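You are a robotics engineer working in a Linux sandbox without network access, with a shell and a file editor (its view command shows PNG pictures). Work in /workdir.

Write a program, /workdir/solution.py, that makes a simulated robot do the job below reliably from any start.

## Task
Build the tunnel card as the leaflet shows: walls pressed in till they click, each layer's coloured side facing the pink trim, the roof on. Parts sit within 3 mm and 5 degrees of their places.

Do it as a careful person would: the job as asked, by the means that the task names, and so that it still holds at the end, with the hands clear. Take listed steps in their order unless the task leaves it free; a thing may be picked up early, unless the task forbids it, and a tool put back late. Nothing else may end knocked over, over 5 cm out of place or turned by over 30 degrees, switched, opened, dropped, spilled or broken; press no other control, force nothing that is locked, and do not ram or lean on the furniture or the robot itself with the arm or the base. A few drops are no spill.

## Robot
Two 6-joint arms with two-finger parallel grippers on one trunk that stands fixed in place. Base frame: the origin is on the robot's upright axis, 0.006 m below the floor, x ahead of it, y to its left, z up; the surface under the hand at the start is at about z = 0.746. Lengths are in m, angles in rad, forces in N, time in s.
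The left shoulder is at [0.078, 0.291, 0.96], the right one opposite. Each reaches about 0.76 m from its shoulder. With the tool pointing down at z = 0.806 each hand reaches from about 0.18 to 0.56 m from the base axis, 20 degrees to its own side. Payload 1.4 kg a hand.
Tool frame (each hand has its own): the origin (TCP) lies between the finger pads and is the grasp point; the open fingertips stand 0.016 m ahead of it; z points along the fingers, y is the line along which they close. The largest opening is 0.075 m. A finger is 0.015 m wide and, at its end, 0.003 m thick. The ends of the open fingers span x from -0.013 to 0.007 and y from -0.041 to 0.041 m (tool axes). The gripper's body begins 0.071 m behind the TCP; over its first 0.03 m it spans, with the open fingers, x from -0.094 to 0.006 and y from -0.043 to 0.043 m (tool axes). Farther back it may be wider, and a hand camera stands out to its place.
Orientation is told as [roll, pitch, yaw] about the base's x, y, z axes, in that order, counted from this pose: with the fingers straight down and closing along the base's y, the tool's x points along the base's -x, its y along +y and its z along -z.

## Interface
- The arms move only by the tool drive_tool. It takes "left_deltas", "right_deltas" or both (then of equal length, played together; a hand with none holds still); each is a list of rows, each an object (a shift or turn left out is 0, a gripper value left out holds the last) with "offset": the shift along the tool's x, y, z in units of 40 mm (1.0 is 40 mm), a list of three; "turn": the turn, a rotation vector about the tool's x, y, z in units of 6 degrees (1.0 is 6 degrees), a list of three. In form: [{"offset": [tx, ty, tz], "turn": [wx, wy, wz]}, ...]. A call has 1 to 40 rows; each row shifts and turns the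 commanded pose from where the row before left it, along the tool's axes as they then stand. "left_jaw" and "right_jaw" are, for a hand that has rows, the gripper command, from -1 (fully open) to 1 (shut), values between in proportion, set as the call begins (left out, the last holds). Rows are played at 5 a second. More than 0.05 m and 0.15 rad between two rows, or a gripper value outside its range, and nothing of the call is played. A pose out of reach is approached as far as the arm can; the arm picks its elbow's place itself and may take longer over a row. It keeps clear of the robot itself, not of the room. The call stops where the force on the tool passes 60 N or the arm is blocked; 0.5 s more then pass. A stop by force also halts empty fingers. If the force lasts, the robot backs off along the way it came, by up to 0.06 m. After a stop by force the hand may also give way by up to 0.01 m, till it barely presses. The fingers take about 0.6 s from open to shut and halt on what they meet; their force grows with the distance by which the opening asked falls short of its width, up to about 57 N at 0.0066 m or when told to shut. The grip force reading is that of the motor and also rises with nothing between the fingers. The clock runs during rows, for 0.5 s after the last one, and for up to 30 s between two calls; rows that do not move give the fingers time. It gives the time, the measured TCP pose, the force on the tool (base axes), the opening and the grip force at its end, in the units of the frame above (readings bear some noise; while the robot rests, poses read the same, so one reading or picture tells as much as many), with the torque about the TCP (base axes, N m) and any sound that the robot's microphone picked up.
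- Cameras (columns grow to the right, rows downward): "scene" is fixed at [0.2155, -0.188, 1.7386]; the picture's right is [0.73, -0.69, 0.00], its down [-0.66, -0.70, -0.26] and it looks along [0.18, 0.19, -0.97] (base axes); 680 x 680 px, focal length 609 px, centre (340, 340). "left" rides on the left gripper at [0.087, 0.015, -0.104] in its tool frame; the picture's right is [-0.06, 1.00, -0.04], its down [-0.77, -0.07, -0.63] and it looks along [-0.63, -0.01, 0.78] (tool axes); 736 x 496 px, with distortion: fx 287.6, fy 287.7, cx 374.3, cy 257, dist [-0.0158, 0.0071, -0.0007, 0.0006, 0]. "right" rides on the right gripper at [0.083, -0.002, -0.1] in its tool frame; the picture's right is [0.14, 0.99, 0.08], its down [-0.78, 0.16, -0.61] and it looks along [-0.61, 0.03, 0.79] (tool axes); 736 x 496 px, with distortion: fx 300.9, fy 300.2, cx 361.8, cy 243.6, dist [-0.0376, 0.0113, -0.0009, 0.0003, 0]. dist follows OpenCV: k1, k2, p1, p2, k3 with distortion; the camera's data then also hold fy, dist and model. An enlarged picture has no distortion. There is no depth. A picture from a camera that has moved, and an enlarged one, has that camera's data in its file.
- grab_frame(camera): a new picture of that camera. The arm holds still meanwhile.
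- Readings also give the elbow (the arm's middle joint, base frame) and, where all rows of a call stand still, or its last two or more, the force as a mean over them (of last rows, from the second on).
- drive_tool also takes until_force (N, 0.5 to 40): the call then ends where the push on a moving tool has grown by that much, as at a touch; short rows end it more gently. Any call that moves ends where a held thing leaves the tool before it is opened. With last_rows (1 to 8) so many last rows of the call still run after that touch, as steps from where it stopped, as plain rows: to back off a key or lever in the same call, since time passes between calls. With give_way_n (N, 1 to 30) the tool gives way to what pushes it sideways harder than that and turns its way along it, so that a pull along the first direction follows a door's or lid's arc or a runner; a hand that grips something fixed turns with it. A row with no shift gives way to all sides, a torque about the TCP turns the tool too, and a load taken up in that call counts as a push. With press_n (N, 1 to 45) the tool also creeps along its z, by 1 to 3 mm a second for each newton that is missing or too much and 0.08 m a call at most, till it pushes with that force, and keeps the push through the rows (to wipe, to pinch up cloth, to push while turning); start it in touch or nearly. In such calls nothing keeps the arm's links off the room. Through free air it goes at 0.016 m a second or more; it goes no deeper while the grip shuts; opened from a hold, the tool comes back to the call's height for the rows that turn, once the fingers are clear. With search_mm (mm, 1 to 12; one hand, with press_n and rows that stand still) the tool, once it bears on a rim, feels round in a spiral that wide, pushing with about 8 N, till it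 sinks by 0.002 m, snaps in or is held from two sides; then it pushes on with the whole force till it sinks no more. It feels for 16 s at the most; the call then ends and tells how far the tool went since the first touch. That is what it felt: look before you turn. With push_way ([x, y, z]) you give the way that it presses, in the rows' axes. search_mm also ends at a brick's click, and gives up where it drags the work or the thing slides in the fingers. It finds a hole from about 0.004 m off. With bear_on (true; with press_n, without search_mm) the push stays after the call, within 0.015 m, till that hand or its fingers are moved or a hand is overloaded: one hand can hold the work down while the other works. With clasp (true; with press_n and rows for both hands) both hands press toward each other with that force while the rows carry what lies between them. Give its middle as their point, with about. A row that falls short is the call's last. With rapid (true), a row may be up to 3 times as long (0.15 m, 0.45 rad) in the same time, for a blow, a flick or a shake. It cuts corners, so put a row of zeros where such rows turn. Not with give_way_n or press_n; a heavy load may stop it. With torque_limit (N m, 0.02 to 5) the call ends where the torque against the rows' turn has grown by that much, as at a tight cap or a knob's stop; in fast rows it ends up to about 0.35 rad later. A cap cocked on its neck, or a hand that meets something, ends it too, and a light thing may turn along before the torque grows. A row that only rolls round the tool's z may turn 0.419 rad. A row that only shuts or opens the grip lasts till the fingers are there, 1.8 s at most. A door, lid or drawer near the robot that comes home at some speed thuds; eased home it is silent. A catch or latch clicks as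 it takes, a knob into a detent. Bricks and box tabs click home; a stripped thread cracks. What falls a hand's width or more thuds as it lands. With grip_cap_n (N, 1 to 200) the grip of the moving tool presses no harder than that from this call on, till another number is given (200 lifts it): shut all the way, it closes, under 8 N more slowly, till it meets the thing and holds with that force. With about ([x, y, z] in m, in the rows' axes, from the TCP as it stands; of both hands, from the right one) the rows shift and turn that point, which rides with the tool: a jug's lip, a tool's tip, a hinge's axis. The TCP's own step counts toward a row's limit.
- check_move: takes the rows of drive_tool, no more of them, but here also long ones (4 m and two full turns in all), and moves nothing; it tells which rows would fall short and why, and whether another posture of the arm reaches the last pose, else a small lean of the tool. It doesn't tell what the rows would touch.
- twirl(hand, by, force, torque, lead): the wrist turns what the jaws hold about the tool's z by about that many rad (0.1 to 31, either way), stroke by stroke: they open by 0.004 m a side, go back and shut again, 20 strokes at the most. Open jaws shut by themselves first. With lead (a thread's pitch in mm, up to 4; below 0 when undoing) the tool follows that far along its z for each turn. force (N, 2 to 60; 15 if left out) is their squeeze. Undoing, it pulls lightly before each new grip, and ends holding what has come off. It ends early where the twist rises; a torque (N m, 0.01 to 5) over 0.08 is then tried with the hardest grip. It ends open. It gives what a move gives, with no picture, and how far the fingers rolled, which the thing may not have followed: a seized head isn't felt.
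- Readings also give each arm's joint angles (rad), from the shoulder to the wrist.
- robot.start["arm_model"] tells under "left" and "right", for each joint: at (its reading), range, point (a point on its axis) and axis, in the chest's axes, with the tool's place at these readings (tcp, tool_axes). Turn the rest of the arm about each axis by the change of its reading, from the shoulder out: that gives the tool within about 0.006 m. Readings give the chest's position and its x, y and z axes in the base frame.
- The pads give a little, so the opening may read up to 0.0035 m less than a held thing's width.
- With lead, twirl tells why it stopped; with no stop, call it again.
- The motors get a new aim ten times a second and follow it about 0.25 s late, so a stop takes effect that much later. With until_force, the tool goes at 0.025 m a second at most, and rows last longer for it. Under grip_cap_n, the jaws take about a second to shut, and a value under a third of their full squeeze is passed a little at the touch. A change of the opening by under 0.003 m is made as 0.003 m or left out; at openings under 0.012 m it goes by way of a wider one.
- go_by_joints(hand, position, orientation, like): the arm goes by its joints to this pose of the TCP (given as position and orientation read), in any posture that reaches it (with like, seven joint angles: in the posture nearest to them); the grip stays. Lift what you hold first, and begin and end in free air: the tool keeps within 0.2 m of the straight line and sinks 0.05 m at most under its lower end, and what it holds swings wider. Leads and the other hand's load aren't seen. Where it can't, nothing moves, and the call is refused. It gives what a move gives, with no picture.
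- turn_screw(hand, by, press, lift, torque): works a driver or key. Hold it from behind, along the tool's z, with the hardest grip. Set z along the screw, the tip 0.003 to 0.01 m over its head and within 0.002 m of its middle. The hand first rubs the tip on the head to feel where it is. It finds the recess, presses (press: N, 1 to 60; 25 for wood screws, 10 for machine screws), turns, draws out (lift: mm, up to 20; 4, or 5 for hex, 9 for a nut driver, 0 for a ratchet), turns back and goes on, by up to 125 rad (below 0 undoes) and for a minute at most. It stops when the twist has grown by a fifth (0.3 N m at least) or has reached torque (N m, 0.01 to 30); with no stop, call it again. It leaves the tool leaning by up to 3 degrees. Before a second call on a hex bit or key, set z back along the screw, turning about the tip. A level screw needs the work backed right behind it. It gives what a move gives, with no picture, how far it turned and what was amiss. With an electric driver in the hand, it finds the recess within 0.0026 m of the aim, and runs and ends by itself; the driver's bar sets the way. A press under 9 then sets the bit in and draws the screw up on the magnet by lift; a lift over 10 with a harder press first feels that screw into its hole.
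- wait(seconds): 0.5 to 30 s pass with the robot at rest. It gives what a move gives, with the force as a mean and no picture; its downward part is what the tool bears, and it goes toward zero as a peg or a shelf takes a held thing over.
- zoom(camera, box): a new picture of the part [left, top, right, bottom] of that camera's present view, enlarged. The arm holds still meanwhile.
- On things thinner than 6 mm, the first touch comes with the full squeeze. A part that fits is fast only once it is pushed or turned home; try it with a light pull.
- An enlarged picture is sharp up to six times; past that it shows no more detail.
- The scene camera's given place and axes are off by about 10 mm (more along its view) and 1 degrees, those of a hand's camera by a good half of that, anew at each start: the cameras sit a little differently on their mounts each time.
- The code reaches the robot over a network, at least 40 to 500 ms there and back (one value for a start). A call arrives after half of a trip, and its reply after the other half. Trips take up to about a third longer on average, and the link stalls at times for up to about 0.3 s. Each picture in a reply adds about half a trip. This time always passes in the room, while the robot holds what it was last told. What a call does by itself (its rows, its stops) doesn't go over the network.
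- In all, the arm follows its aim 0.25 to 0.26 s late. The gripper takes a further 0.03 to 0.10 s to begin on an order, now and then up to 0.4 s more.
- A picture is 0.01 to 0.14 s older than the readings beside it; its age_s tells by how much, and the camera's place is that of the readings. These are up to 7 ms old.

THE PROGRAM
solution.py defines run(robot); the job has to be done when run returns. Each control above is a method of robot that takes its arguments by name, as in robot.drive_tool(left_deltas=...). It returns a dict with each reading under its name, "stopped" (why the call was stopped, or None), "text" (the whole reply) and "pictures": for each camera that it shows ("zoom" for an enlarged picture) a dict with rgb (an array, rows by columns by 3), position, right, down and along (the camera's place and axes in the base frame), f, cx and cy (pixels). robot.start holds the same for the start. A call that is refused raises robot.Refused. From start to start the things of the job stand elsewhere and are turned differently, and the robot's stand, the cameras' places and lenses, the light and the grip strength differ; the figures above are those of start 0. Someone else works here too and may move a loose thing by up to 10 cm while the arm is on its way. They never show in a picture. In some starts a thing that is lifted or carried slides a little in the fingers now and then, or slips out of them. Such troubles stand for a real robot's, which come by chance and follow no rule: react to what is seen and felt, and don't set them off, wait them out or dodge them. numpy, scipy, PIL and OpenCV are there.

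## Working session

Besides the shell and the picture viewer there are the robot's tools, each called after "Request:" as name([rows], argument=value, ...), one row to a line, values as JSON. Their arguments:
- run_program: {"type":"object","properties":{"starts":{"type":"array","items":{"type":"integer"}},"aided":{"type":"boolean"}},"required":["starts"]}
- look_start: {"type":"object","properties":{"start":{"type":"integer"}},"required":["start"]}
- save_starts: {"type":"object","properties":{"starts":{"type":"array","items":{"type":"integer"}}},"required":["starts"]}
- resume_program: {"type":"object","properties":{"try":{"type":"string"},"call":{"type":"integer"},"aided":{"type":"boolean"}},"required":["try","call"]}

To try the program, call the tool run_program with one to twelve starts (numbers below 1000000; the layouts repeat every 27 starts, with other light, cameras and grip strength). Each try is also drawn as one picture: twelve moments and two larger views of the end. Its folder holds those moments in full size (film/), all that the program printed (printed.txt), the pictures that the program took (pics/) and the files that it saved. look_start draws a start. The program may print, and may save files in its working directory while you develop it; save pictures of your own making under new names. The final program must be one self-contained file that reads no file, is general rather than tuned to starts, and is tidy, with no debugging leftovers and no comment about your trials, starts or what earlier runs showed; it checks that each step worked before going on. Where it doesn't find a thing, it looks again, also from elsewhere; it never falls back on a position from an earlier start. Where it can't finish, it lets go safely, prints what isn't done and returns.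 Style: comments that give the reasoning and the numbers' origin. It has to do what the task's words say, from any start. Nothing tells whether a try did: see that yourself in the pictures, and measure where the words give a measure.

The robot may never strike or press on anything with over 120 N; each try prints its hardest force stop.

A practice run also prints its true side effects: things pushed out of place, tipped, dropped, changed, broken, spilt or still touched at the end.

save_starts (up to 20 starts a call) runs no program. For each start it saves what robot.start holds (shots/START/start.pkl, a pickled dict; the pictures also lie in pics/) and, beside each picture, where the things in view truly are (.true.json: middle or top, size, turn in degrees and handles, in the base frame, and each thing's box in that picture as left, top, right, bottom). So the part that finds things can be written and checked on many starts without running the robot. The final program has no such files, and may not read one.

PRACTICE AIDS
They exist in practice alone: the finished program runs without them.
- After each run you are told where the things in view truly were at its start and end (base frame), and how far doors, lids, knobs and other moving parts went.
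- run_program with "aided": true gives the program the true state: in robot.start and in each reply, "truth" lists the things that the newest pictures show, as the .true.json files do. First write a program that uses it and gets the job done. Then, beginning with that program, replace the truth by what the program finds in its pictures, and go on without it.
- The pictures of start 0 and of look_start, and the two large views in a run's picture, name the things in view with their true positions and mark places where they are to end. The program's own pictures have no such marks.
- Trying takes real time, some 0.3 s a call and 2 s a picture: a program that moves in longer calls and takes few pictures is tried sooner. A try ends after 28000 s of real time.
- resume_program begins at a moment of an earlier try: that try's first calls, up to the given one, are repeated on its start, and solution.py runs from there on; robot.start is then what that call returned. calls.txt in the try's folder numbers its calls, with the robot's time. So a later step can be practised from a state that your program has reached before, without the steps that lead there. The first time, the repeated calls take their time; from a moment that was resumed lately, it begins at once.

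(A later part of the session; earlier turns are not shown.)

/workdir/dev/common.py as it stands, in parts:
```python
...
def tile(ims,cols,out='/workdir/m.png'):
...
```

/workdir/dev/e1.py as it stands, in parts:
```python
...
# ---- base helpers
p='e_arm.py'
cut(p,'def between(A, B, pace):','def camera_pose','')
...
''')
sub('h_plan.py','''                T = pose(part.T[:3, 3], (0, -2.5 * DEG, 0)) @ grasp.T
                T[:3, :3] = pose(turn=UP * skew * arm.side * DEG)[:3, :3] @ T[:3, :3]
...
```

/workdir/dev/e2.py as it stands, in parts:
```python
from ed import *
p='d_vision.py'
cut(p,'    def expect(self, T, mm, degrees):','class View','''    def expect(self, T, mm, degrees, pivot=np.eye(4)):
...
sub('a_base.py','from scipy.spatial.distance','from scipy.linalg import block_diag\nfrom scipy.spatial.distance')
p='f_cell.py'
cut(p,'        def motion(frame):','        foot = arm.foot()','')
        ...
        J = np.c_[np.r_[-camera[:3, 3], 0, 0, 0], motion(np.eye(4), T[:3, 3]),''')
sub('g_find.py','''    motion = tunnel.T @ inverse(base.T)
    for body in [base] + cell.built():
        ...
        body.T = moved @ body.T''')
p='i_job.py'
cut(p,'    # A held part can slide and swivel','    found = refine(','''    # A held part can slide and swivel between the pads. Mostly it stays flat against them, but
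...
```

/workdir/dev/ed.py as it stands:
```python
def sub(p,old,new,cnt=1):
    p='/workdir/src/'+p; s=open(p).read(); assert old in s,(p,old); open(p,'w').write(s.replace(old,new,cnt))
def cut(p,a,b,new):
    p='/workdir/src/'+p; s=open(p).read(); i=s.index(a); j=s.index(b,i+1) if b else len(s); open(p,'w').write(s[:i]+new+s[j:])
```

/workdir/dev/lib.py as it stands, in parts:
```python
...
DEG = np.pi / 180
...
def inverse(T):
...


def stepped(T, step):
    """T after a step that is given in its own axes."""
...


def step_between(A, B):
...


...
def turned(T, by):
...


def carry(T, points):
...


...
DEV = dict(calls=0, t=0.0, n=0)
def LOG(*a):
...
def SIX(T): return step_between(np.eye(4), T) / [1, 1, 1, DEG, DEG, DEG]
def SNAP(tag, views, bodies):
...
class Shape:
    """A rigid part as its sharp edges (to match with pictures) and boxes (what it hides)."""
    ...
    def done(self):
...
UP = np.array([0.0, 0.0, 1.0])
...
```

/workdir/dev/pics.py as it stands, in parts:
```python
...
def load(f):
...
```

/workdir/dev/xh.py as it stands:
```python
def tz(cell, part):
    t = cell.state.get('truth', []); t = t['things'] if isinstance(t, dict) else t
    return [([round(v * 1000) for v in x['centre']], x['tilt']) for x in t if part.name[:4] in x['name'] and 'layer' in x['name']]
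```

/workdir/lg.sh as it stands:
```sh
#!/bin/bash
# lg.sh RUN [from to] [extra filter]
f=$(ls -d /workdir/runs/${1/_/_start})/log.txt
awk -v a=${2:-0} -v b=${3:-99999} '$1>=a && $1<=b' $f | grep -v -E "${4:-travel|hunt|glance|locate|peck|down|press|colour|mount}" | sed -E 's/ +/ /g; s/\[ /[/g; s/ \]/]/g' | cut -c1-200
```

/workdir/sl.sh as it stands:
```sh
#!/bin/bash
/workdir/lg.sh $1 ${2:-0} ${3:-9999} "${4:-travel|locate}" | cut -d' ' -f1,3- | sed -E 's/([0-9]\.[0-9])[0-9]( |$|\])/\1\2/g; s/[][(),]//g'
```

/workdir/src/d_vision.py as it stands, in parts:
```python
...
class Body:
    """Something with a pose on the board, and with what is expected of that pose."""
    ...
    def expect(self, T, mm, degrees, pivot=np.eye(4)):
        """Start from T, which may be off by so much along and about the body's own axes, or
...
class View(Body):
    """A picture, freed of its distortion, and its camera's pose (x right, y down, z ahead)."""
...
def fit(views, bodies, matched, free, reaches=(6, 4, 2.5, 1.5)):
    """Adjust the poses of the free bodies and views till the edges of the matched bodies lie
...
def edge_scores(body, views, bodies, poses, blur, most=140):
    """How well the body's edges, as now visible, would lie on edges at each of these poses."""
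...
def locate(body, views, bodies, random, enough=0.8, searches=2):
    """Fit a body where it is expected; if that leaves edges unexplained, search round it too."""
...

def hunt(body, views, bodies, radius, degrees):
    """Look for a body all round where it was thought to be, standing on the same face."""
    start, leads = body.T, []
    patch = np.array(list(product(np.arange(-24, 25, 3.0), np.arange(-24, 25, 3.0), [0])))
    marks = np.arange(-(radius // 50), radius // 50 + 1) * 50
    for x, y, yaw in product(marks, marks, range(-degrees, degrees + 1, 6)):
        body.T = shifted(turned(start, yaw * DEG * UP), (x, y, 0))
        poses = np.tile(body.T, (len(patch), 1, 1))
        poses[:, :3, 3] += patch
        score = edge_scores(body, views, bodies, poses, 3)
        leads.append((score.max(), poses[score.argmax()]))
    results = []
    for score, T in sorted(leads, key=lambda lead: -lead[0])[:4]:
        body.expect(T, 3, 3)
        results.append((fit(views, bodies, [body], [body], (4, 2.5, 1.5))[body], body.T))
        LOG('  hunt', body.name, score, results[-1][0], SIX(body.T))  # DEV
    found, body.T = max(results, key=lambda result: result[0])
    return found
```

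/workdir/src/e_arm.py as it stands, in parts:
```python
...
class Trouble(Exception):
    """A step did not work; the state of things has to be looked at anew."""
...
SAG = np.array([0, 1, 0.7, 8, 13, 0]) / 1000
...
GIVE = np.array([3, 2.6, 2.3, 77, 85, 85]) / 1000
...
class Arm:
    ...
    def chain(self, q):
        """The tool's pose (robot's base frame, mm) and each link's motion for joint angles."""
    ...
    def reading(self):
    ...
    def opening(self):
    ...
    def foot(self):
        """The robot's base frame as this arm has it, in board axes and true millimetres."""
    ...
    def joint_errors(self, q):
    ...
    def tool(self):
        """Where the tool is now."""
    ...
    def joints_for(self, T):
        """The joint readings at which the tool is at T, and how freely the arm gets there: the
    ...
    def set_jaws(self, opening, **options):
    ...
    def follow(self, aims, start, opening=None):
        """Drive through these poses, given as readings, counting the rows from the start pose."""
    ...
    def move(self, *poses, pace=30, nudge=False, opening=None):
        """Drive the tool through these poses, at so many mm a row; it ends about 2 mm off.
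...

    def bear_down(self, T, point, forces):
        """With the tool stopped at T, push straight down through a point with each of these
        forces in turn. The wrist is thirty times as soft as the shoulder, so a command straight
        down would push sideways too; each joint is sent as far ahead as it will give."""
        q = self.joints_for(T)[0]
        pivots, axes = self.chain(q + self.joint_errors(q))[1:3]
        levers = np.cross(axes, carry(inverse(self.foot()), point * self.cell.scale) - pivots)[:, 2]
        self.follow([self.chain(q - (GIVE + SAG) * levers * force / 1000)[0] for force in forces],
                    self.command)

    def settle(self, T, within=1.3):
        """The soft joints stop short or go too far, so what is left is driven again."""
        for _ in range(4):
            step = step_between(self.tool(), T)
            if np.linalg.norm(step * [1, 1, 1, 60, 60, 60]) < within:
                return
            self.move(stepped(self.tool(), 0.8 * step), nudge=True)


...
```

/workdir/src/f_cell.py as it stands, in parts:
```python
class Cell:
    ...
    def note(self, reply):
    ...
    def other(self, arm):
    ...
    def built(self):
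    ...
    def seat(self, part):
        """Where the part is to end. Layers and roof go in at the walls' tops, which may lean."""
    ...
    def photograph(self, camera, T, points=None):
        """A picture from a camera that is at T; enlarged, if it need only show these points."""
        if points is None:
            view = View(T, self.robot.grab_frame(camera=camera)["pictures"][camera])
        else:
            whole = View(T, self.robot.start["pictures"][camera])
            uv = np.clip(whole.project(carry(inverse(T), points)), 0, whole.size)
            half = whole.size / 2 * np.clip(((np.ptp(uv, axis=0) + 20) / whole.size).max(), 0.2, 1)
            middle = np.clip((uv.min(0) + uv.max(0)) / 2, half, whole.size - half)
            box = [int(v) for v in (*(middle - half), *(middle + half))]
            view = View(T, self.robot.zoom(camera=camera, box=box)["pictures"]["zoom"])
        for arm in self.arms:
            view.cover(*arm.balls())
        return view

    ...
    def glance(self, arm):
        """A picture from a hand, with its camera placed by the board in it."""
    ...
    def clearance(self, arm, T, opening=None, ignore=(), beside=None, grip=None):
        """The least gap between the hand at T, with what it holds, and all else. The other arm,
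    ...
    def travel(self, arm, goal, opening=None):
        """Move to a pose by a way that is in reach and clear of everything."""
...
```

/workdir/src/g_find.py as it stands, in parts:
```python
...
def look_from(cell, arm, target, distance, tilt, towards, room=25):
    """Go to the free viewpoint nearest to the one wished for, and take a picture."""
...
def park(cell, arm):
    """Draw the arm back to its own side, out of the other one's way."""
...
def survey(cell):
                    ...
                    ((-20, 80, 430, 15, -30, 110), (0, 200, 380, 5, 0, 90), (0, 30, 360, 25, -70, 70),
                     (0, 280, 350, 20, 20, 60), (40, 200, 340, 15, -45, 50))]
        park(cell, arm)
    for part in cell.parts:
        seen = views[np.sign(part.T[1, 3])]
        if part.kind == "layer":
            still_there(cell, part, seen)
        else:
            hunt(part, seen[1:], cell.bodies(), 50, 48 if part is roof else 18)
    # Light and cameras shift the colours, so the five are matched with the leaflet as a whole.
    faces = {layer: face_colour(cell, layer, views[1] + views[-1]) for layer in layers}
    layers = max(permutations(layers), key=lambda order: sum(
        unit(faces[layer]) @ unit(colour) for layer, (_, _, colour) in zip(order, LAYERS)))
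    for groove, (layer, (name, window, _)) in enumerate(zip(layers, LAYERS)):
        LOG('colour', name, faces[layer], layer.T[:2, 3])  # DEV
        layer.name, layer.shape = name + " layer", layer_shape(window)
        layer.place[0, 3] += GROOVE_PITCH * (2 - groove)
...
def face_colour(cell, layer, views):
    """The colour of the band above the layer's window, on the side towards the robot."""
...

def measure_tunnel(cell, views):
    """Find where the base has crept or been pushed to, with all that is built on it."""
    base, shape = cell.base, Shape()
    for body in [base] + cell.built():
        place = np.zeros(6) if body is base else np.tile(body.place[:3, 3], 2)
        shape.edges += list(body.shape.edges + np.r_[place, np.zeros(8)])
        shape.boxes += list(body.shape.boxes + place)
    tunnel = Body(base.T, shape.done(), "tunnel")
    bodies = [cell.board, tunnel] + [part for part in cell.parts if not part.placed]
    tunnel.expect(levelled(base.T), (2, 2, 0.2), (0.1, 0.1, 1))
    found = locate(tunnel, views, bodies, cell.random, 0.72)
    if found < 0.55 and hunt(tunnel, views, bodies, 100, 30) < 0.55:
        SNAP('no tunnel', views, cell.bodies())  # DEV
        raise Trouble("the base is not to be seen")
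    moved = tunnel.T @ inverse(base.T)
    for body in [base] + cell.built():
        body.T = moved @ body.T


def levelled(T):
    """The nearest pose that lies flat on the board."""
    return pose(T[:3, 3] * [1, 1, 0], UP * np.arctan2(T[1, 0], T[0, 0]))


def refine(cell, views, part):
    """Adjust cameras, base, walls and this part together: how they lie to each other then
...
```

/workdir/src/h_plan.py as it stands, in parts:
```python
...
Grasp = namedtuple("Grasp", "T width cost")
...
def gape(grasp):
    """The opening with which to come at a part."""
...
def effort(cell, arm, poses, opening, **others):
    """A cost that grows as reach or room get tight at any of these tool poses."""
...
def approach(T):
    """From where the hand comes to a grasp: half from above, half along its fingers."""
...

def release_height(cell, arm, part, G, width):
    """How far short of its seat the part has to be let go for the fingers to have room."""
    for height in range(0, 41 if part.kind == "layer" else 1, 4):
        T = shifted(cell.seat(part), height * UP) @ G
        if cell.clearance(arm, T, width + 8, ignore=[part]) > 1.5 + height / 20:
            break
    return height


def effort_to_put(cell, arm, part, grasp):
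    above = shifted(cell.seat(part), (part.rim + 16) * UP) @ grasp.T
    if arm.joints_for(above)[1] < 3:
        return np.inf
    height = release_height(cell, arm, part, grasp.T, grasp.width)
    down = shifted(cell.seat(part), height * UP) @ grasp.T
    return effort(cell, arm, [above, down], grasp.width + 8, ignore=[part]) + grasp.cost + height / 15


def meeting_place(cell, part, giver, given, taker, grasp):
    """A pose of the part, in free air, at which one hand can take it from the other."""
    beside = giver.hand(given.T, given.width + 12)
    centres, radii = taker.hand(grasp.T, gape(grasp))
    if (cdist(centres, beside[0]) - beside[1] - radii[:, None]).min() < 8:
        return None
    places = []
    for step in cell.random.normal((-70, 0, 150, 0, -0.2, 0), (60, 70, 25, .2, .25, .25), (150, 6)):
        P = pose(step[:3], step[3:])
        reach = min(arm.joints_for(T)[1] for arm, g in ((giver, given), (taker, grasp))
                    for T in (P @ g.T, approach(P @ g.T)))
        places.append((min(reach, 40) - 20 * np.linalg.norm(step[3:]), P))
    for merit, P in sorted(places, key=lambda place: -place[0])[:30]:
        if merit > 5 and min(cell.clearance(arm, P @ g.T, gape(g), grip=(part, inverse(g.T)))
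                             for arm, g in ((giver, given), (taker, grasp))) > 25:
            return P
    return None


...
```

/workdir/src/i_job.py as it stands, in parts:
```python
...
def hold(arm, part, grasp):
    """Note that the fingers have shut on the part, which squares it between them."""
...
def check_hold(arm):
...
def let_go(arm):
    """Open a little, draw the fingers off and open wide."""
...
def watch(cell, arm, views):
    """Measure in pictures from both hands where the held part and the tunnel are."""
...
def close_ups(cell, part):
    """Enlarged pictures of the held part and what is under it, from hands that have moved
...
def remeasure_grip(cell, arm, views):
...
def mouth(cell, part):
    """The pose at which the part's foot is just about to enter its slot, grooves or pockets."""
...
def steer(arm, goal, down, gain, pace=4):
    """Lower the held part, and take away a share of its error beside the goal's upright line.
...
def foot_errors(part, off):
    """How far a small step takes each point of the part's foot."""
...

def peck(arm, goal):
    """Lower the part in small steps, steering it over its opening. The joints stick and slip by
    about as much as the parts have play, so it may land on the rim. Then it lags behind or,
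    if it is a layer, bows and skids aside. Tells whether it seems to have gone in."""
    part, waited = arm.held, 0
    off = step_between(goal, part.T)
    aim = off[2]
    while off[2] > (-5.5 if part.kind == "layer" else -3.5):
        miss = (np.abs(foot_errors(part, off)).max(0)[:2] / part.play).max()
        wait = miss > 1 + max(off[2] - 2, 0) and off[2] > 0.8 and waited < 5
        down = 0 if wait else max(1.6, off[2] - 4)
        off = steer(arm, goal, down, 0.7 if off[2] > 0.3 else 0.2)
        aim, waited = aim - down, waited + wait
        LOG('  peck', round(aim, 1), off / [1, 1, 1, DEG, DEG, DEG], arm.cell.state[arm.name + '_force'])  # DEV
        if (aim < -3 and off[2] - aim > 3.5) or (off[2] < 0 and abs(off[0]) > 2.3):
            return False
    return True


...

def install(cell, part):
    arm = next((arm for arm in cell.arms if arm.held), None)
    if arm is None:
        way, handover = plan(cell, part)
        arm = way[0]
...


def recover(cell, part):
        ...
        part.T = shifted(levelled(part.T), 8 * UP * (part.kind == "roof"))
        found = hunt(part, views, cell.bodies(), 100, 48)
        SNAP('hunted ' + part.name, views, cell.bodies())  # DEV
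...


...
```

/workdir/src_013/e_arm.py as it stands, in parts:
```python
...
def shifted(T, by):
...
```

Request:
resume_program(try="runs/018_start0", call=210, aided=true)

```text
start 0: the program ran to its end; ended at 355 s after 25 calls; force stops 0; side effects: tunnel hill is still touched; tunnel tree is still touched; picture: runs/026_start0/film.png
truly, at the start (base frame, m): orange sky layer middle [0.38, -0.215, 0.797], turned -94.0 degrees; purple hill layer middle [0.57, 0.143, 0.79], turned -94.0 degrees; teal tree layer middle [0.4, 0.155, 0.793], turned -94.0 degrees; pink tulip layer middle [0.461, -0.22, 0.796], turned -94.0 degrees; cream window layer middle [0.483, 0.149, 0.798], turned -94.0 degrees; tunnel card roof middle [0.549, -0.272, 0.767], turned 83.0 degrees; white grooved wall middle [0.511, 0.269, 0.805], turned 86.0 degrees; white grooved wall middle [0.409, -0.339, 0.805], turned 86.0 degrees; tunnel card base middle [0.472, -0.036, 0.76], turned -94.0 degrees; blue project board middle [0.47, -0.036, 0.759], turned -94.0 degrees
truly, at the end (base frame, m): orange sky layer middle [0.505, -0.035, 0.81], turned -94.0 degrees; purple hill layer middle [0.493, -0.033, 0.804], turned -90.0 degrees; teal tree layer middle [0.496, -0.033, 0.868], turned -90.0 degrees; pink tulip layer middle [0.461, -0.22, 0.796], turned -94.0 degrees; cream window layer middle [0.483, 0.149, 0.798], turned -94.0 degrees; tunnel card roof middle [0.549, -0.272, 0.767], turned 83.0 degrees; white grooved wall middle [0.49, 0.028, 0.812], turned 86.0 degrees; white grooved wall middle [0.481, -0.094, 0.812], turned 86.0 degrees; tunnel card base middle [0.472, -0.032, 0.764], turned -94.0 degrees; blue project board middle [0.47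, -0.035, 0.759], turned -94.0 degrees; tunnel card leaflet middle [0.754, -0.031, 0.879], turned -92.0 degrees
art))
    ~~~~~^^^^^^^^^^^^^^^^^^^^^^^^^^^^^^^^^^
  File "solution.py", line 1327, in watch
    check_hold(arm)
    ~~~~~~~~~~^^^^^
  File "solution.py", line 1295, in check_hold
    raise Trouble(f"the {arm.held.name} is not in the fingers")
<run_path>.Trouble: the teal layer is not in the fingers
```

```bash
cd /workdir && ./sl.sh 026_0 0 999 'travel|locate|glance'; cd dev; OMP_NUM_THREADS=1 python3 resume.py 018_7 304 x2.py
```

```text
212 seen 0.934 0.3 0.6 65.6 2.0 -0.6 -0.4
216 held 481 -36 870 4
217 level 1.1 1.5 67.3 0.2 -0.0 -0.0 482 -35 870 7
218 level 2.6 1.5 67.3 -0.2 -0.3 -0.0 483 -35 870 9
220 watch teal layer 0.8 -4.1 1.2 -28.6 -0.0 8.5 0.2 slid -9.1 2.0 -0.1 0.0 9.1 0.7 base 0.2 0.1 0.6
222 let go 480 -35 870 1
224 PLACED teal layer 0.602 0.3 -0.0 15.5 0.1 0.2 -0.1 base 0.6 0.7 1.0
226 seen 0.488 0.5 0.1 15.6 0.0 0.2 0.2
231 held 498 -34 869 17
232 level 11.0 0.7 15.6 -0.1 -2.3 0.3 496 -34 868 17
233 level 7.4 0.4 15.4 -0.2 -1.5 -0.0 496 -33 868 18
235 Traceback most recent call last:
```

Request:
resume_program(try="runs/018_start7", call=304, aided=true)

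```text
start 7: the program ran to its end; ended at 473 s after 15 calls; force stops 0; side effects: none; picture: runs/027_start7/film.png
truly, at the start (base frame, m): orange sky layer middle [0.37, -0.33, 0.791], turned -93.0 degrees; purple hill layer middle [0.549, 0.024, 0.784], turned -93.0 degrees; teal tree layer middle [0.383, 0.031, 0.786], turned -93.0 degrees; pink tulip layer middle [0.452, -0.334, 0.79], turned -93.0 degrees; cream window layer middle [0.463, 0.027, 0.792], turned -93.0 degrees; tunnel card roof middle [0.536, -0.366, 0.762], turned -93.0 degrees; white grooved wall middle [0.502, 0.145, 0.798], turned 88.0 degrees; white grooved wall middle [0.392, -0.427, 0.798], turned 88.0 degrees; tunnel card base middle [0.457, -0.153, 0.754], turned -93.0 degrees; blue project board middle [0.456, -0.153, 0.753], turned -93.0 degrees; beech feed block middle [0.437, 0.585, 0.768], turned -133.0 degrees; black hand wheel middle [0.565, 0.603, 0.785], turned -92.0 degrees; black bearing clamp middle [0.435, 0.71, 0.749], turned -89.0 degrees; silver bearing block middle [0.437, 0.76, 0.761], turned -92.0 degrees; tunnel card leaflet middle [0.733, -0.152, 0.873], turned -95.0 degrees
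truly, at the end (base frame, m): orange sky layer middle [0.485, -0.151, 0.802], turned -93.0 degrees; purple hill layer middle [0.476, -0.15, 0.795], turned -93.0 degrees; teal tree layer middle [0.467, -0.15, 0.798], turned -93.0 degrees; pink tulip layer middle [0.458, -0.15, 0.801], turned -93.0 degrees; cream window layer middle [0.462, 0.027, 0.792], turned -93.0 degrees; tunnel card roof middle [0.536, -0.366, 0.762], turned -93.0 degrees; white grooved wall middle [0.47, -0.091, 0.802], turned 88.0 degrees; white grooved wall middle [0.465, -0.211, 0.802], turned 88.0 degrees; tunnel card base middle [0.46, -0.15, 0.754], turned -92.0 degrees; blue project board middle [0.456, -0.153, 0.753], turned -93.0 degrees; tunnel card leaflet middle [0.733, -0.152, 0.873], turned -95.0 degrees
```

```bash
cd /workdir && ./sl.sh 027_7 0 999 'travel|locate|glance'
```

```text
306 seen 0.936 0.1 0.7 68.1 2.3 0.7 0.0
311 held 458 -151 866 3
312 level 1.5 0.3 69.6 -0.1 -0.2 0.0 459 -150 868 2
313 level -0.1 0.1 68. -0.8 -0.0 -0.2 458 -149 866 1
315 watch pink layer 0.938 -0.3 0.1 -28.7 -0.7 0.9 -0.1 slid -1.3 1.8 0.0 0.0 1. 0.3 base 2. 3.0 0.1
317 let go 458 -150 801 0
319 PLACED pink layer 0.7 -0.5 -0.3 0.7 0.0 0.1 0.2 base 1.9 3.3 0.1
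```

```bash
cd /workdir && python3 - <<'E'
import glob
for d in sorted(glob.glob('runs/01[4-8]_*')):
    out=''
    for l in open(d+'/log.txt'):
        w=l.replace('[',' ').replace(']',' ').replace(',',' ').split()
        if len(w)<4: continue
        if w[2]=='IN': out+='\n  '+w[3][:3]+' '
        if w[2]=='down':
            try:
                v=[float(x) for x in w[-9:]]; out+=' %+.1f/%+.1f%s'%(v[1],v[3],'!%d'%v[2] if abs(v[0])>2.5 else '')
            except ValueError: pass
    print(d,'\n'.join(l for l in out.split('\n') if '/' in l and 'roo' not in l))
E
```

```text
runs/014_start0   ora  +0.2/+0.2 +0.1/+0.1 +0.7/+0.2 +0.2/+0.1 +0.2/+0.0 -0.5/-0.1 -0.6/-0.2 -0.6/-0.1 +0.7/+0.1
  pur  +0.7/+0.0 -0.0/+0.1 -1.4/+0.0 +0.8/+0.1 +1.1/+0.1 +0.6/-0.1 -0.1/-0.1
  tea  +0.9/+0.2 +6.5/+1.7!54
  tea  +1.6/+0.5 +4.3/+1.6!50
  tea  -1.5/-0.2 -1.8/-0.1 -0.0/-0.1 +0.3/+0.2!27 +3.3/+1.0!18
runs/014_start16 
runs/014_start2   ora  +0.2/-0.1 -1.2/-0.0 +0.3/+0.1 -1.2/+0.0 +0.5/+0.1 -0.2/+0.0 +0.2/-0.1 +0.5/+0.0 +0.4/+0.0
  pur  +0.3/-0.0 +0.1/+0.0 -0.9/-0.4!36
runs/014_start7   ora  +0.5/-0.1 +0.3/-0.1 +0.1/-0.1 +0.2/-0.1 +0.1/-0.1 -0.6/-0.1 -0.1/-0.1 -0.4/-0.0 +0.0/-0.1
  pur  +0.5/-0.0 -0.1/+0.0 -0.6/+0.1 -0.0/+0.1 +0.3/+0.0 +0.8/+0.0 -0.2/-0.0
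runs/015_start0  +1.4/+0.5 +2.5/+0.8!-10 +3.4/+1.2!-10 +3.3/+1.5!-11
runs/016_start0  -8.7/-0.2 -9.9/-0.7 -9.0/-0.5 -8.9/-0.4 -10.1/-0.7 -8.9/-0.2 -10.4/-1.1!0 -10.0/-0.3 -10.9/-0.5!0 -9.6/+0.2 -11.5/-1.1!1 -7.6/+0.5 -9.8/-0.9 -9.2/-0.5 -9.9/-0.8 -9.1/-0.3 -9.7/-1.1!0 -9.1/-0.0 -10.4/-0.6 -10.0/-0.4 -11.1/-0.8 -9.8/-0.5 -11.2/-0.6 -8.1/+0.2 -9.4/-0.3 -12.5/-1.1 -12.8/-0.4 -13.8/-0.4 -12.9/-0.5 -13.9/-0.4 -20.0/-0.1 -8.3/-0.4 -8.4/-0.1 -9.2/-0.4 -8.3/+0.0 -10.6/-1.5!0 -6.0/-0.8 -5.4/-0.3 -11.1/+0.1 -11.8/-0.6 -11.6/-0.5 -12.4/-1.4!0Traceback (most recent call last):
  File "<stdin>", line 4, in <module>
FileNotFoundError: [Errno 2] No such file or directory: 'runs/017_start0/log.txt'
```

```bash
cd /workdir && cat > dev/downs.py <<'E'
import glob,sys
for d in sorted(glob.glob('/workdir/runs/%s_*'%sys.argv[1])):
    out=''
    for l in open(d+'/log.txt'):
        w=l.replace('[',' ').replace(']',' ').replace(',',' ').split()
        if len(w)<4: continue
        if w[2]=='IN': out+='\n  '+w[3][:3]+' '
        if w[2]=='down':
            v=[float(x) for x in w[-9:]]; out+=' %+.1f%s'%(v[1],'!%d'%v[2] if abs(v[0])>2.5 else '')
    print(d[-8:],';'.join(l for l in out.split('\n') if '.' in l and 'roo' not in l))
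E
python3 dev/downs.py 018; head -50 runs/016_start0/log.txt | sed -E 's/ +/ /g' | cut -c1-130 | head -30
```

```text
8_start0   ora  -0.5 -0.1 +0.2 -0.3 +0.2 -0.7 -0.3 -0.6 +0.3 +0.3 -0.1 +0.2 -0.8 +0.1;  pur  +0.1 +1.2 -0.3 +0.2 -0.2 +0.6 -0.5 +0.2 -0.1 -0.1;  tea  -0.6 +0.4 +2.3!42
_start11   ora  +0.0 +0.1 -0.0 +0.4 +0.0 +0.6 -0.3 +0.5 -0.3 -0.4 +0.7 -0.3 -0.1;  pur  -0.8 -0.7 -0.1 +0.1 -0.0 -0.1 -0.0 +0.3 +0.3;  tea  +0.7 +0.5 +0.9 +0.5 +0.1 -0.7 +0.1 -0.1 -0.6;  pin  +0.7 +0.8 +0.6 +0.3 -0.0 +0.1 +0.3 +0.2 -0.3;  cre  +0.2 -0.1 -0.2 -0.1 +0.3 +0.2 -0.4 +0.0 -0.8
_start14   ora  -0.7 -0.4 +0.2 -0.2 -0.1 -0.5 +0.3 -0.2 -0.7 -0.2 -0.2 +0.9 -0.5
_start18 
8_start3   ora  +0.1 +0.0 -0.4 -0.3 +0.7 -0.2 -0.1 +0.1 -0.4 -0.1 -0.1 -0.1 +0.3;  pur  -0.4 -0.1 -0.1 -0.6 +0.4 +0.4 +0.4 -0.2 -0.2;  tea  +0.1 +0.2 +0.6 -0.1 +0.1 +0.5 +0.3 -0.3 -0.2;  pin  +0.8 +0.5 +0.8 +0.5 +0.2 +0.1 -0.3 +0.8 +0.3;  cre  -0.8 -0.7 -0.8 -0.2 -0.9 -0.4 -0.4 +0.0 -0.4
8_start7   ora  +0.1 -1.0 +1.0 +0.7 +0.1 -0.3 +0.7 -0.4 +0.1 +0.2 -0.0 -0.1 +1.0;  pur  +1.6 +1.3 +0.5 +0.4 +0.0 +0.2 +0.3 +0.8 +0.2 +0.2;  tea  +0.1 +0.4 +1.9!42;  pin  +0.4 +1.8!49
8_start8 
8_start9   ora  -0.4 +0.2 -0.1 -0.2 +0.2 +0.1 +0.1 -0.7 -0.6 -0.9 -0.2 +0.4 -1.1;  pur  -0.2 -0.1 -0.6 -0.4 +0.4 +0.2 +0.1 +0.8 +0.1;  tea  -0.4 +0.2 -0.1 +0.1 +0.1 -0.6 -0.8 -0.2 +0.3;  pin  -0.4 +0.3 -0.2 +0.6 -0.4 +0.5 -0.0 +0.5 +0.2;  cre  +0.6 +0.6 -1.2 -0.6 -0.7 -0.3 -0.4 -0.7 -0.3
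185 286s down -10.8 [ 0.45 0.73 -8.7 0.36 -0.18 0.03] [4.3, 1.1, 2.8] 1
186 288s down -14.8 [ 3.7 2.41 -9.94 0.63 -0.71 -0.01] [-1.0, -2.3, 2.8] 8
188 290s down -12.1 [ 2.54 1.53 -8.96 0.35 -0.53 0.04] [7.1, 2.6, 5.8] 4
190 293s down -11.7 [ 1.24 1.36 -8.93 0.36 -0.4 0.08] [5.1, 0.3, 4.8] 1
191 294s down -15.7 [ 3.62 1.71 -10.14 0.51 -0.71 -0.17] [2.9, 0.1, 5.4] 5
195 296s locate tunnel [0.76] [ 0.59 -0.5 -0.87 0.07 0.08 0.27] [ 0.57 -0.81 -0.87 0.07 0.08 -0.21]
195 296s locate teal layer [0.61 0.8 0.79] [ 10.45 1.27 101.3 -0.28 -0.79 0.03] [ 0.76 1.28 -0.88 -0.23 -0.74 -0.35]
195 296s watch teal layer 0.843 [-0.55 1.96 -7.35 0.16 -0.91 -0.41] slid [ 0.95 1.55 -0.3 0.19 -0.81 -0.39] base [1.02 0.66 0.42]
196 300s down -11.0 [ 1.09 0.32 -8.94 0.25 -0.19 -0.1 ] [6.1, 1.5, 4.0] 1
197 301s down -15.0 [ 5.81 3.23 -10.4 0.97 -1.11 -0.2 ] [5.2, -0.7, 5.6] 8
199 303s down -12.8 [ 1.74 2.3 -10.02 0.6 -0.32 0.17] [-6.8, -3.4, 0.5] 1
200 305s down -16.8 [ 2.71 2.57 -10.91 0.76 -0.5 -0.09] [-4.7, -3.2, 3.1] 2
202 307s down -12.2 [-0.94 1.53 -9.62 0.38 0.2 0.09] [-1.0, -0.3, 2.1] 2
203 308s down -16.2 [ 7.5 3.38 -11.52 1.05 -1.14 0.05] [3.1, -0.8, 7.5] 13
207 311s locate tunnel [0.56 0.76] [ 1.34 -3.2 0.17 0.53 -0.21 0.9 ] [ 0.29 -3.86 0.17 0.53 -0.21 0.48]
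207 311s locate teal layer [0.78 0.76 0.76] [ 9.42 0.29 102.72 0.15 -0.78 1.65] [ 1.06 2.41 -0.52 0.34 -1.6 1.11]
207 311s watch teal layer 0.734 [-1.35 2.7 -6.43 -0.16 -0.78 -0.1 ] slid [ 1.79 1.54 -0.67 0.05 -1.47 0.3 ] base [ 0.4 -1.23 1.29]
208 314s down -9.7 [-3.23 1.31 -7.6 -0.28 0.47 -0.46] [-0.4, 0.3, 1.3] 1
209 316s down -13.7 [ 4.44 2.5 -9.81 0.63 -0.94 -0.26] [5.3, 0.8, 4.8] 10
211 318s down -11.5 [ 2.48 0.5 -9.2 0.35 -0.45 -0.37] [3.7, 0.1, 5.4] 2
212 320s down -15.5 [ 4.63 2. -9.86 0.54 -0.84 0.05] [2.0, -1.8, 5.6] 6
214 322s down -12.0 [ 1.67 0.27 -9.13 0.14 -0.31 -0.02] [1.7, -1.0, 4.4] 1
215 323s down -16.0 [ 4.95 4.02 -9.74 0.81 -1.1 0.11] [4.1, 0.0, 7.1] 4
220 327s locate tunnel [0.79] [ 1.7 -3.34 0.47 0.25 -0.02 1.66] [ 1.25 -2.14 0.47 0.25 -0.02 0.37]
220 327s locate teal layer [0.65 0.7 0.7 ] [ 10.37 -0.46 101.75 0.04 -0.91 1.02] [ 1.23 3.28 -0.05 0.42 -1.12 0.25]
220 327s watch teal layer 0.701 [-1.18 2.93 -7.44 0.03 -0.91 -0.6 ] slid [ 1.26 2.92 -0.16 0.42 -1.12 0.24] base [ 1.54 -3.41 1.78
221 330s down -11.3 [-0.16 0.27 -9.14 -0.08 -0. -0.75] [-4.5, -2.2, -2.1] 0
222 331s down -15.3 [ 2.6 1.42 -10.45 0.21 -0.57 -0.37] [-6.1, -2.1, 3.4] 5
224 334s down -12.7 [ 1.16 0.71 -9.98 0.23 -0.39 -0.06] [-5.9, -3.2, 0.0] 1
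225 335s down -16.7 [ 4.54 1.57 -11.09 0.51 -0.82 -0.03] [2.4, 0.2, 6.5] 7
```

```bash
cd /workdir && cp -r src src_018
cd dev && cat > e.py <<'E'
from ed import *
cut('e_arm.py','    def bear_down','    def settle','''    def bear_down(self, T, point, forces):
        """With the tool stopped at T, push straight down through a point with each of these
        forces in turn. The wrist is thirty times as soft as the shoulder, so a command straight
        down would push sideways too; each joint is sent as far ahead as it will give.
        Tells how far from T the tool has got."""
        q = self.joints_for(T)[0]
        pivots, axes = self.chain(q + self.joint_errors(q))[1:3]
        levers = np.cross(pivots - carry(inverse(self.foot()), point * self.cell.scale), axes)
        loads = np.outer(forces, levers[:, 2] / 1000)
        self.follow([self.chain(q + (GIVE + SAG) * load)[0] for load in loads], self.command)
        return np.linalg.norm((self.reading() - self.chain(q + SAG * loads[-1])[0])[:3, 3])

''')
cut('d_vision.py','def hunt(',None,'''def hunt(body, views, bodies, starts, shifts):
    """Look for a body at each of these poses, moved by each of these shifts."""
    leads, results = [], []
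    for T in starts:
        body.expect(T, 3, 3)
        poses = np.tile(T, (len(shifts), 1, 1))
        poses[:, :3, 3] += shifts
        score = edge_scores(body, views, bodies, poses, 3)
        leads.append((score.max(), poses[score.argmax()]))
    for score, T in sorted(leads, key=lambda lead: -lead[0])[:5]:
        body.expect(T, 3, 3)
        results.append((fit(views, bodies, [body], [body], (4, 2.5, 1.5))[body], body.T))
        LOG('  hunt', body.name, score, results[-1][0], SIX(body.T))  # DEV
    found, body.T = max(results, key=lambda result: result[0])
    return found


def all_round(poses, radius, degrees):
    """Starts and shifts for a hunt on level ground round these poses."""
    marks, fine = np.arange(-(radius // 50), radius // 50 + 1) * 50, np.arange(-24, 25, 3.0)
    return ([shifted(turned(T, yaw * DEG * UP), (x, y, 0))
             for T, x, y, yaw in product(poses, marks, marks, range(-degrees, degrees + 1, 6))],
            list(product(fine, fine, [0])))
''')
sub('g_find.py','hunt(part, seen[1:], cell.bodies(), 50, 48 if part is roof else 18)','hunt(part, seen[1:], cell.bodies(), *all_round([part.T], 50, 48 if part is roof else 18))')
cut('g_find.py','def measure_tunnel','def levelled','''def measure_tunnel(cell, views):
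    """Find where the base has crept or been pushed to, with all that is built on it."""
    base, shape = cell.base, Shape()
    shape.edges, shape.boxes = list(base.shape.edges), list(base.shape.boxes)
    for part in cell.built():
        place = np.tile(part.place[:3, 3], 2)
        shape.boxes += list(part.shape.boxes + place)
        if part.kind == "wall":
            shape.edges += list(part.shape.edges + np.r_[place, np.zeros(8)])
    tunnel = Body(base.T, shape.done(), "tunnel")
    bodies = [cell.board, tunnel] + [part for part in cell.parts if not part.placed]
    tunnel.expect(levelled(base.T), (2, 2, 0.2), (0.1, 0.1, 1))
    if locate(tunnel, views, bodies, cell.random, 0.72) < 0.5 \\
            and hunt(tunnel, views, bodies, *all_round([levelled(base.T)], 100, 30)) < 0.5:
        SNAP('no tunnel', views, cell.bodies())  # DEV
        raise Trouble("the base is not to be seen")
    moved = tunnel.T @ inverse(base.T)
    for body in [base] + cell.built():
        body.T = moved @ body.T


''')
sub('f_cell.py','''            view = View(T, self.robot.grab_frame(camera=camera)["pictures"][camera])''','''            view = View(T, self.note(self.robot.grab_frame(camera=camera))["pictures"][camera])''')
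sub('f_cell.py','''View(T, self.robot.zoom(camera=camera, box=box)["pictures"]["zoom"])''','''View(T, self.note(self.robot.zoom(camera=camera, box=box))["pictures"]["zoom"])''')
cut('i_job.py','def peck(','def install','''def entered(cell, part):
    """Whether all of the part's foot lies below the rim, and in the right opening."""
    errors = foot_errors(part, step_between(mouth(cell, part), part.T))
    return errors[:, 2].max() < -2 and np.abs(errors[:, :2]).max() < 3


def peck(arm, goal):
    """Lower the part in small steps, steering it over its opening. The joints stick and slip by
    about as much as the parts have play, so it may land on the rim. Then it lags behind or,
    if it is a layer, bows and skids aside, and the push is taken off it again."""
    part, waited = arm.held, 0
    off = step_between(goal, part.T)
    aim = off[2]
    while off[2] > (-6 if part.kind == "layer" else -3.5):
        miss = (np.abs(foot_errors(part, off)).max(0)[:2] / part.play).max()
        wait = miss > 1 + max(off[2] - 2, 0) and off[2] > 0.8 and waited < 5
        down = 0 if wait else max(1.6, off[2] - 4)
        off = steer(arm, goal, down, 0.7 if off[2] > 0.3 else 0.2)
        aim, waited = off[2] if off[2] > 1.2 else aim - down, waited + wait
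        LOG('  peck', round(aim, 1), off / [1, 1, 1, DEG, DEG, DEG], arm.cell.state[arm.name + '_force'])  # DEV
        if (aim < -3 and off[2] - aim > 3.5) or (off[2] < 0 and abs(off[0]) > 2.3) \\
                or arm.cell.state[arm.name + "_force"][2] > 9:
            return arm.move(shifted(goal, (off[2] + 1) * UP) @ inverse(arm.grip), pace=4)


def thread(cell, arm):
    """Bring the held part over its place and start it in. After a miss it is lifted off again:
    rubbing it about on the rim would only drag the loose base along."""
    part, observer = arm.held, cell.other(arm)

    def over(height):
        return shifted(mouth(cell, part), height * UP) @ inverse(arm.grip)

    for _ in range(3):
        height = next((h for h in (28, 22) if arm.joints_for(over(h))[1] > 3), 16)
        cell.travel(arm, over(height))
        check_hold(arm)
        target = mouth(cell, part)[:3, 3] * [1, 1, 0.8] + 15 * UP
        view = look_from(cell, observer, target, 280, 35, 55 * arm.side)
        remeasure_grip(cell, arm, {observer: view, arm: cell.glance(arm)})
        if np.linalg.norm(step_between(mouth(cell, part), part.T)[:2]) < 15:
            break
        park(cell, observer)
    for attempt in range(12):
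        arm.move(over(7), pace=5)
        remeasure_grip(cell, arm, close_ups(cell, part))
        # If the pictures mislead by a few tenths, aiming a little beside the mark makes up for it.
        scatter = cell.random.normal(size=6) * min(attempt, 6) * [0.08, 0.08, 0, 0, 0, 0.001]
        peck(arm, stepped(mouth(cell, part), scatter))
        if entered(cell, part) and watch(cell, arm, close_ups(cell, part)) and entered(cell, part):
            LOG('IN', part.name, attempt)  # DEV
            return
        arm.move(shifted(arm.tool(), 8 * UP), pace=5, nudge=True)
    raise Trouble(f"the {part.name} did not go in")


def press(cell, arm, part, T):
    """With the tool stopped at T, push ever harder: a wall till it clicks (push fits take 38 N at
    most), a layer lightly. If the fingers slide or the part gives way, that is the end of it."""
    force, clicks, strayed = 0, cell.clicks, 0
    while cell.clicks == clicks and force < (45 if part.kind == "wall" else 6) and strayed < 12:
        force += 3
        strayed = arm.bear_down(T, part.T[:3, 3] if arm.held else carry(T, 16 * UP),
                                (force - 1.5, force))
        LOG('  press', force, strayed, cell.state[arm.name + '_force'])  # DEV
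    arm.bear_down(T, T[:3, 3], np.linspace(force, 0, 8)[1:])
    LOG('PRESSED', part.name, force, strayed, cell.clicks - clicks)  # DEV


def push_on_top(cell, arm, part):
    """Press a part that the fingers can't hold well enough with their shut tips."""
    T = part.T @ inverse(arm.grip)
    while cell.clearance(arm, T, 0) < 0:
        T = shifted(T, UP)
    cell.travel(arm, shifted(T, 12 * UP), 0)
    arm.settle(shifted(T, 3 * UP))
    press(cell, arm, part, shifted(T, (cell.seat(part) - part.T)[2, 3] * UP))
    arm.move(shifted(T, 12 * UP), approach(T), pace=8)


def loosen(cell, arm, part):
    """A layer that has cocked jams like a drawer, and pushing only buckles it. So it is taken
    again, raised a little, set straight and let go."""
    grasp = Grasp(inverse(arm.grip), arm.width, 0)
    T = part.T @ grasp.T
    arm.move(approach(T), opening=gape(grasp))
    arm.move(T, pace=6)
    arm.settle(T)
    arm.set_jaws(0)
    hold(arm, part, grasp)
    check_hold(arm)
    off = step_between(cell.seat(part), part.T)
    goal = stepped(cell.seat(part), cell.random.normal(size=6) * [0.3, 0.3, 0, 0.003, 0, 0.003])
    arm.move(shifted(goal, min(off[2] + 6, part.rim - 6) * UP) @ inverse(arm.grip), pace=3, nudge=True)
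    steer(arm, goal, 0, 0.7)
    LOG('LOOSEN', part.name, SIX(inverse(cell.seat(part)) @ part.T))  # DEV
    let_go(arm)


def seated(cell, part):
    """See how far a part that was let go has sunk, and whether that is its seat."""
    views = [cell.glance(arm) for arm in cell.arms]
    part.T = cell.seat(part)
    measure_tunnel(cell, views)
    starts = [stepped(cell.seat(part), (0, 0, z, 0, 0, 0)) for z in range(0, part.rim + 4, 8)]
    part.expect(starts[0], (0.7, 0.7, 2), 0.7)
    home = locate(part, views, cell.bodies(), cell.random, 0.72), part.T
    if hunt(part, views, cell.bodies(), starts, list(product((-2, 0, 2), (-2, 0, 2), range(-4, 5)))) \\
            < home[0] + 0.03:
        part.T = home[1]
    views = list(close_ups(cell, part).values())
    part.expect(part.T, (0.7, 1, 1.5), 1)
    locate(part, views, cell.bodies(), cell.random, 0.8)
    found = refine(cell, views, part)
    off = step_between(cell.base.T @ part.place, part.T)
    LOG('PLACED', part.name, found, off / [1, 1, 1, DEG, DEG, DEG], 'base', SIX(cell.base.T)[[0, 1, 5]], home[0], face_colour(cell, part, views))  # DEV
    SNAP('placed ' + part.name, views, cell.bodies())  # DEV
    if found < 0.5 or not entered(cell, part):
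        raise Trouble(f"the {part.name} is not in its place")
    return np.linalg.norm(off[:3]) < 2.3 and np.linalg.norm(off[3:]) < 3 * DEG


def put_in(cell, arm):
    part, clicks = arm.held, cell.clicks
    thread(cell, arm)
    # A layer rubs and catches as long as the stiff hand holds it; let go, it slides down by itself.
    if part.kind == "wall":
        press(cell, arm, part, shifted(cell.seat(part), UP) @ inverse(arm.grip))
    elif part.kind == "roof":
        arm.move(cell.seat(part) @ inverse(arm.grip), pace=2, nudge=True)
    let_go(arm)
    for _ in range(8):
        if seated(cell, part) and (part.kind != "wall" or cell.clicks > clicks):
            part.placed = True
            return
        if part.kind == "roof":
            break
        if part.kind == "layer" and \\
                cell.clearance(arm, part.T @ inverse(arm.grip), 23, ignore=[part]) > 1:
            loosen(cell, arm, part)
        else:
            push_on_top(cell, arm, part)
    raise Trouble(f"the {part.name} does not go home")


''')
cut('h_plan.py','def release_height','def meeting_place','''def effort_to_put(cell, arm, part, grasp):
    """From above its opening down to its seat or, for a layer, to where it may jam."""
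    poses = [shifted(cell.seat(part), height * UP) @ grasp.T
             for height in (part.rim + 16, max(part.rim - 45, 0))]
    return effort(cell, arm, poses, grasp.width + 8, ignore=[part]) + grasp.cost


''')
sub('i_job.py','hunt(part, views, cell.bodies(), 100, 48)','hunt(part, views, cell.bodies(), *all_round([part.T], 100, 48))')
E
python3 e.py; python3 - <<'E'
import pickle
f=open('/workdir/runs/018_start3/calls.pkl','rb')
seen=set()
while True:
    try: c=pickle.load(f)
    except EOFError: break
    if c[1] not in seen: seen.add(c[1]); print(c[1],[k for k in c[3]],repr(c[3]['text'][:300]))
E
```

```text
grab_frame ['stopped', 'text', 'taken', 'truth'] 'taken'
drive_tool ['stopped', 'text', 'time', 'left_position', 'left_orientation', 'left_force', 'left_wrist_torque', 'left_opening', 'left_grasp_force', 'left_joint angles', 'left_elbow', 'right_position', 'right_orientation', 'right_force', 'right_wrist_torque', 'right_opening', 'right_grasp_force', 'right_joint angles', 'right_elbow', "left joints allow a turn about the tool's z of", 'chest position', 'chest axes', 'truth'] 'time: 2.7\nleft_position: [0.2728, 0.2998, 0.9914]\nleft_orientation: [0.01, -0.183, -0.516]\nleft_force: [4.1, -0.4, 3.9]\nleft_wrist_torque: [-0.01, 0.05, 0.06]\nleft_opening: 0.0751\nleft_grasp_force: 0.0\nleft_joint angles: [0.037, -0.23, 0.0, 1.967, 1.237, 1.496, -0.475]\nleft_elbow: [0.02, 0.301, 1.21'
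zoom ['stopped', 'text', '1.88 times; it has an f, cx and cy of its own', 'truth'] '1.88 times; it has an f, cx and cy of its own'
```

```bash
cd /workdir/dev && cat > e.py <<'E'
from ed import *
sub('f_cell.py','''self.note(self.robot.grab_frame(camera=camera))["pictures"]''','''self.robot.grab_frame(camera=camera)["pictures"]''')
sub('f_cell.py','''self.note(self.robot.zoom(camera=camera, box=box))["pictures"]''','''self.robot.zoom(camera=camera, box=box)["pictures"]''')
sub('i_job.py','''    for _ in range(8):
        if seated(cell, part) and (part.kind != "wall" or cell.clicks > clicks):''','''    for attempt in range(8):
        # A click may go unheard; a wall that has borne the full push twice more has had it.
        if seated(cell, part) and (part.kind != "wall" or cell.clicks > clicks or attempt > 1):''')
E
python3 e.py; sed -i 's/lib.check_seat=lambda c,p,v:(setattr(p,.T.,c.seat(p)),setattr(p,.placed.,True))/lib.seated=lambda c,p:(setattr(p,"T",c.seat(p)),1)/' fake.py; OMP_NUM_THREADS=1 python3 fake.py 0 14 2>&1 | cut -c1-600; cd ..; python3 build.py dev
```

```text
0 9s 159 lef 4 l(-2 t20); rig 3 r(-2 t10); ora 5 r(0 t38 R); pur 9 r(-45 t62 R); tea 4 r(0 t46 R); pin 4 r(0 t30 R); cre 5 l(0 t46 L); roo 7 r(0 11|t48 R)
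14 9s 161 lef 6 l(-2 t35); rig 4 r(-2 t15); ora 7 r(-15 t34 L flip); pur 14 l(15 t62 L) SK7; tea 5 r(0 t54 R); pin 6 r(0 t26 L flip); cre 6 l(0 t62 L); roo 9 r(0 13|t32 R)
```

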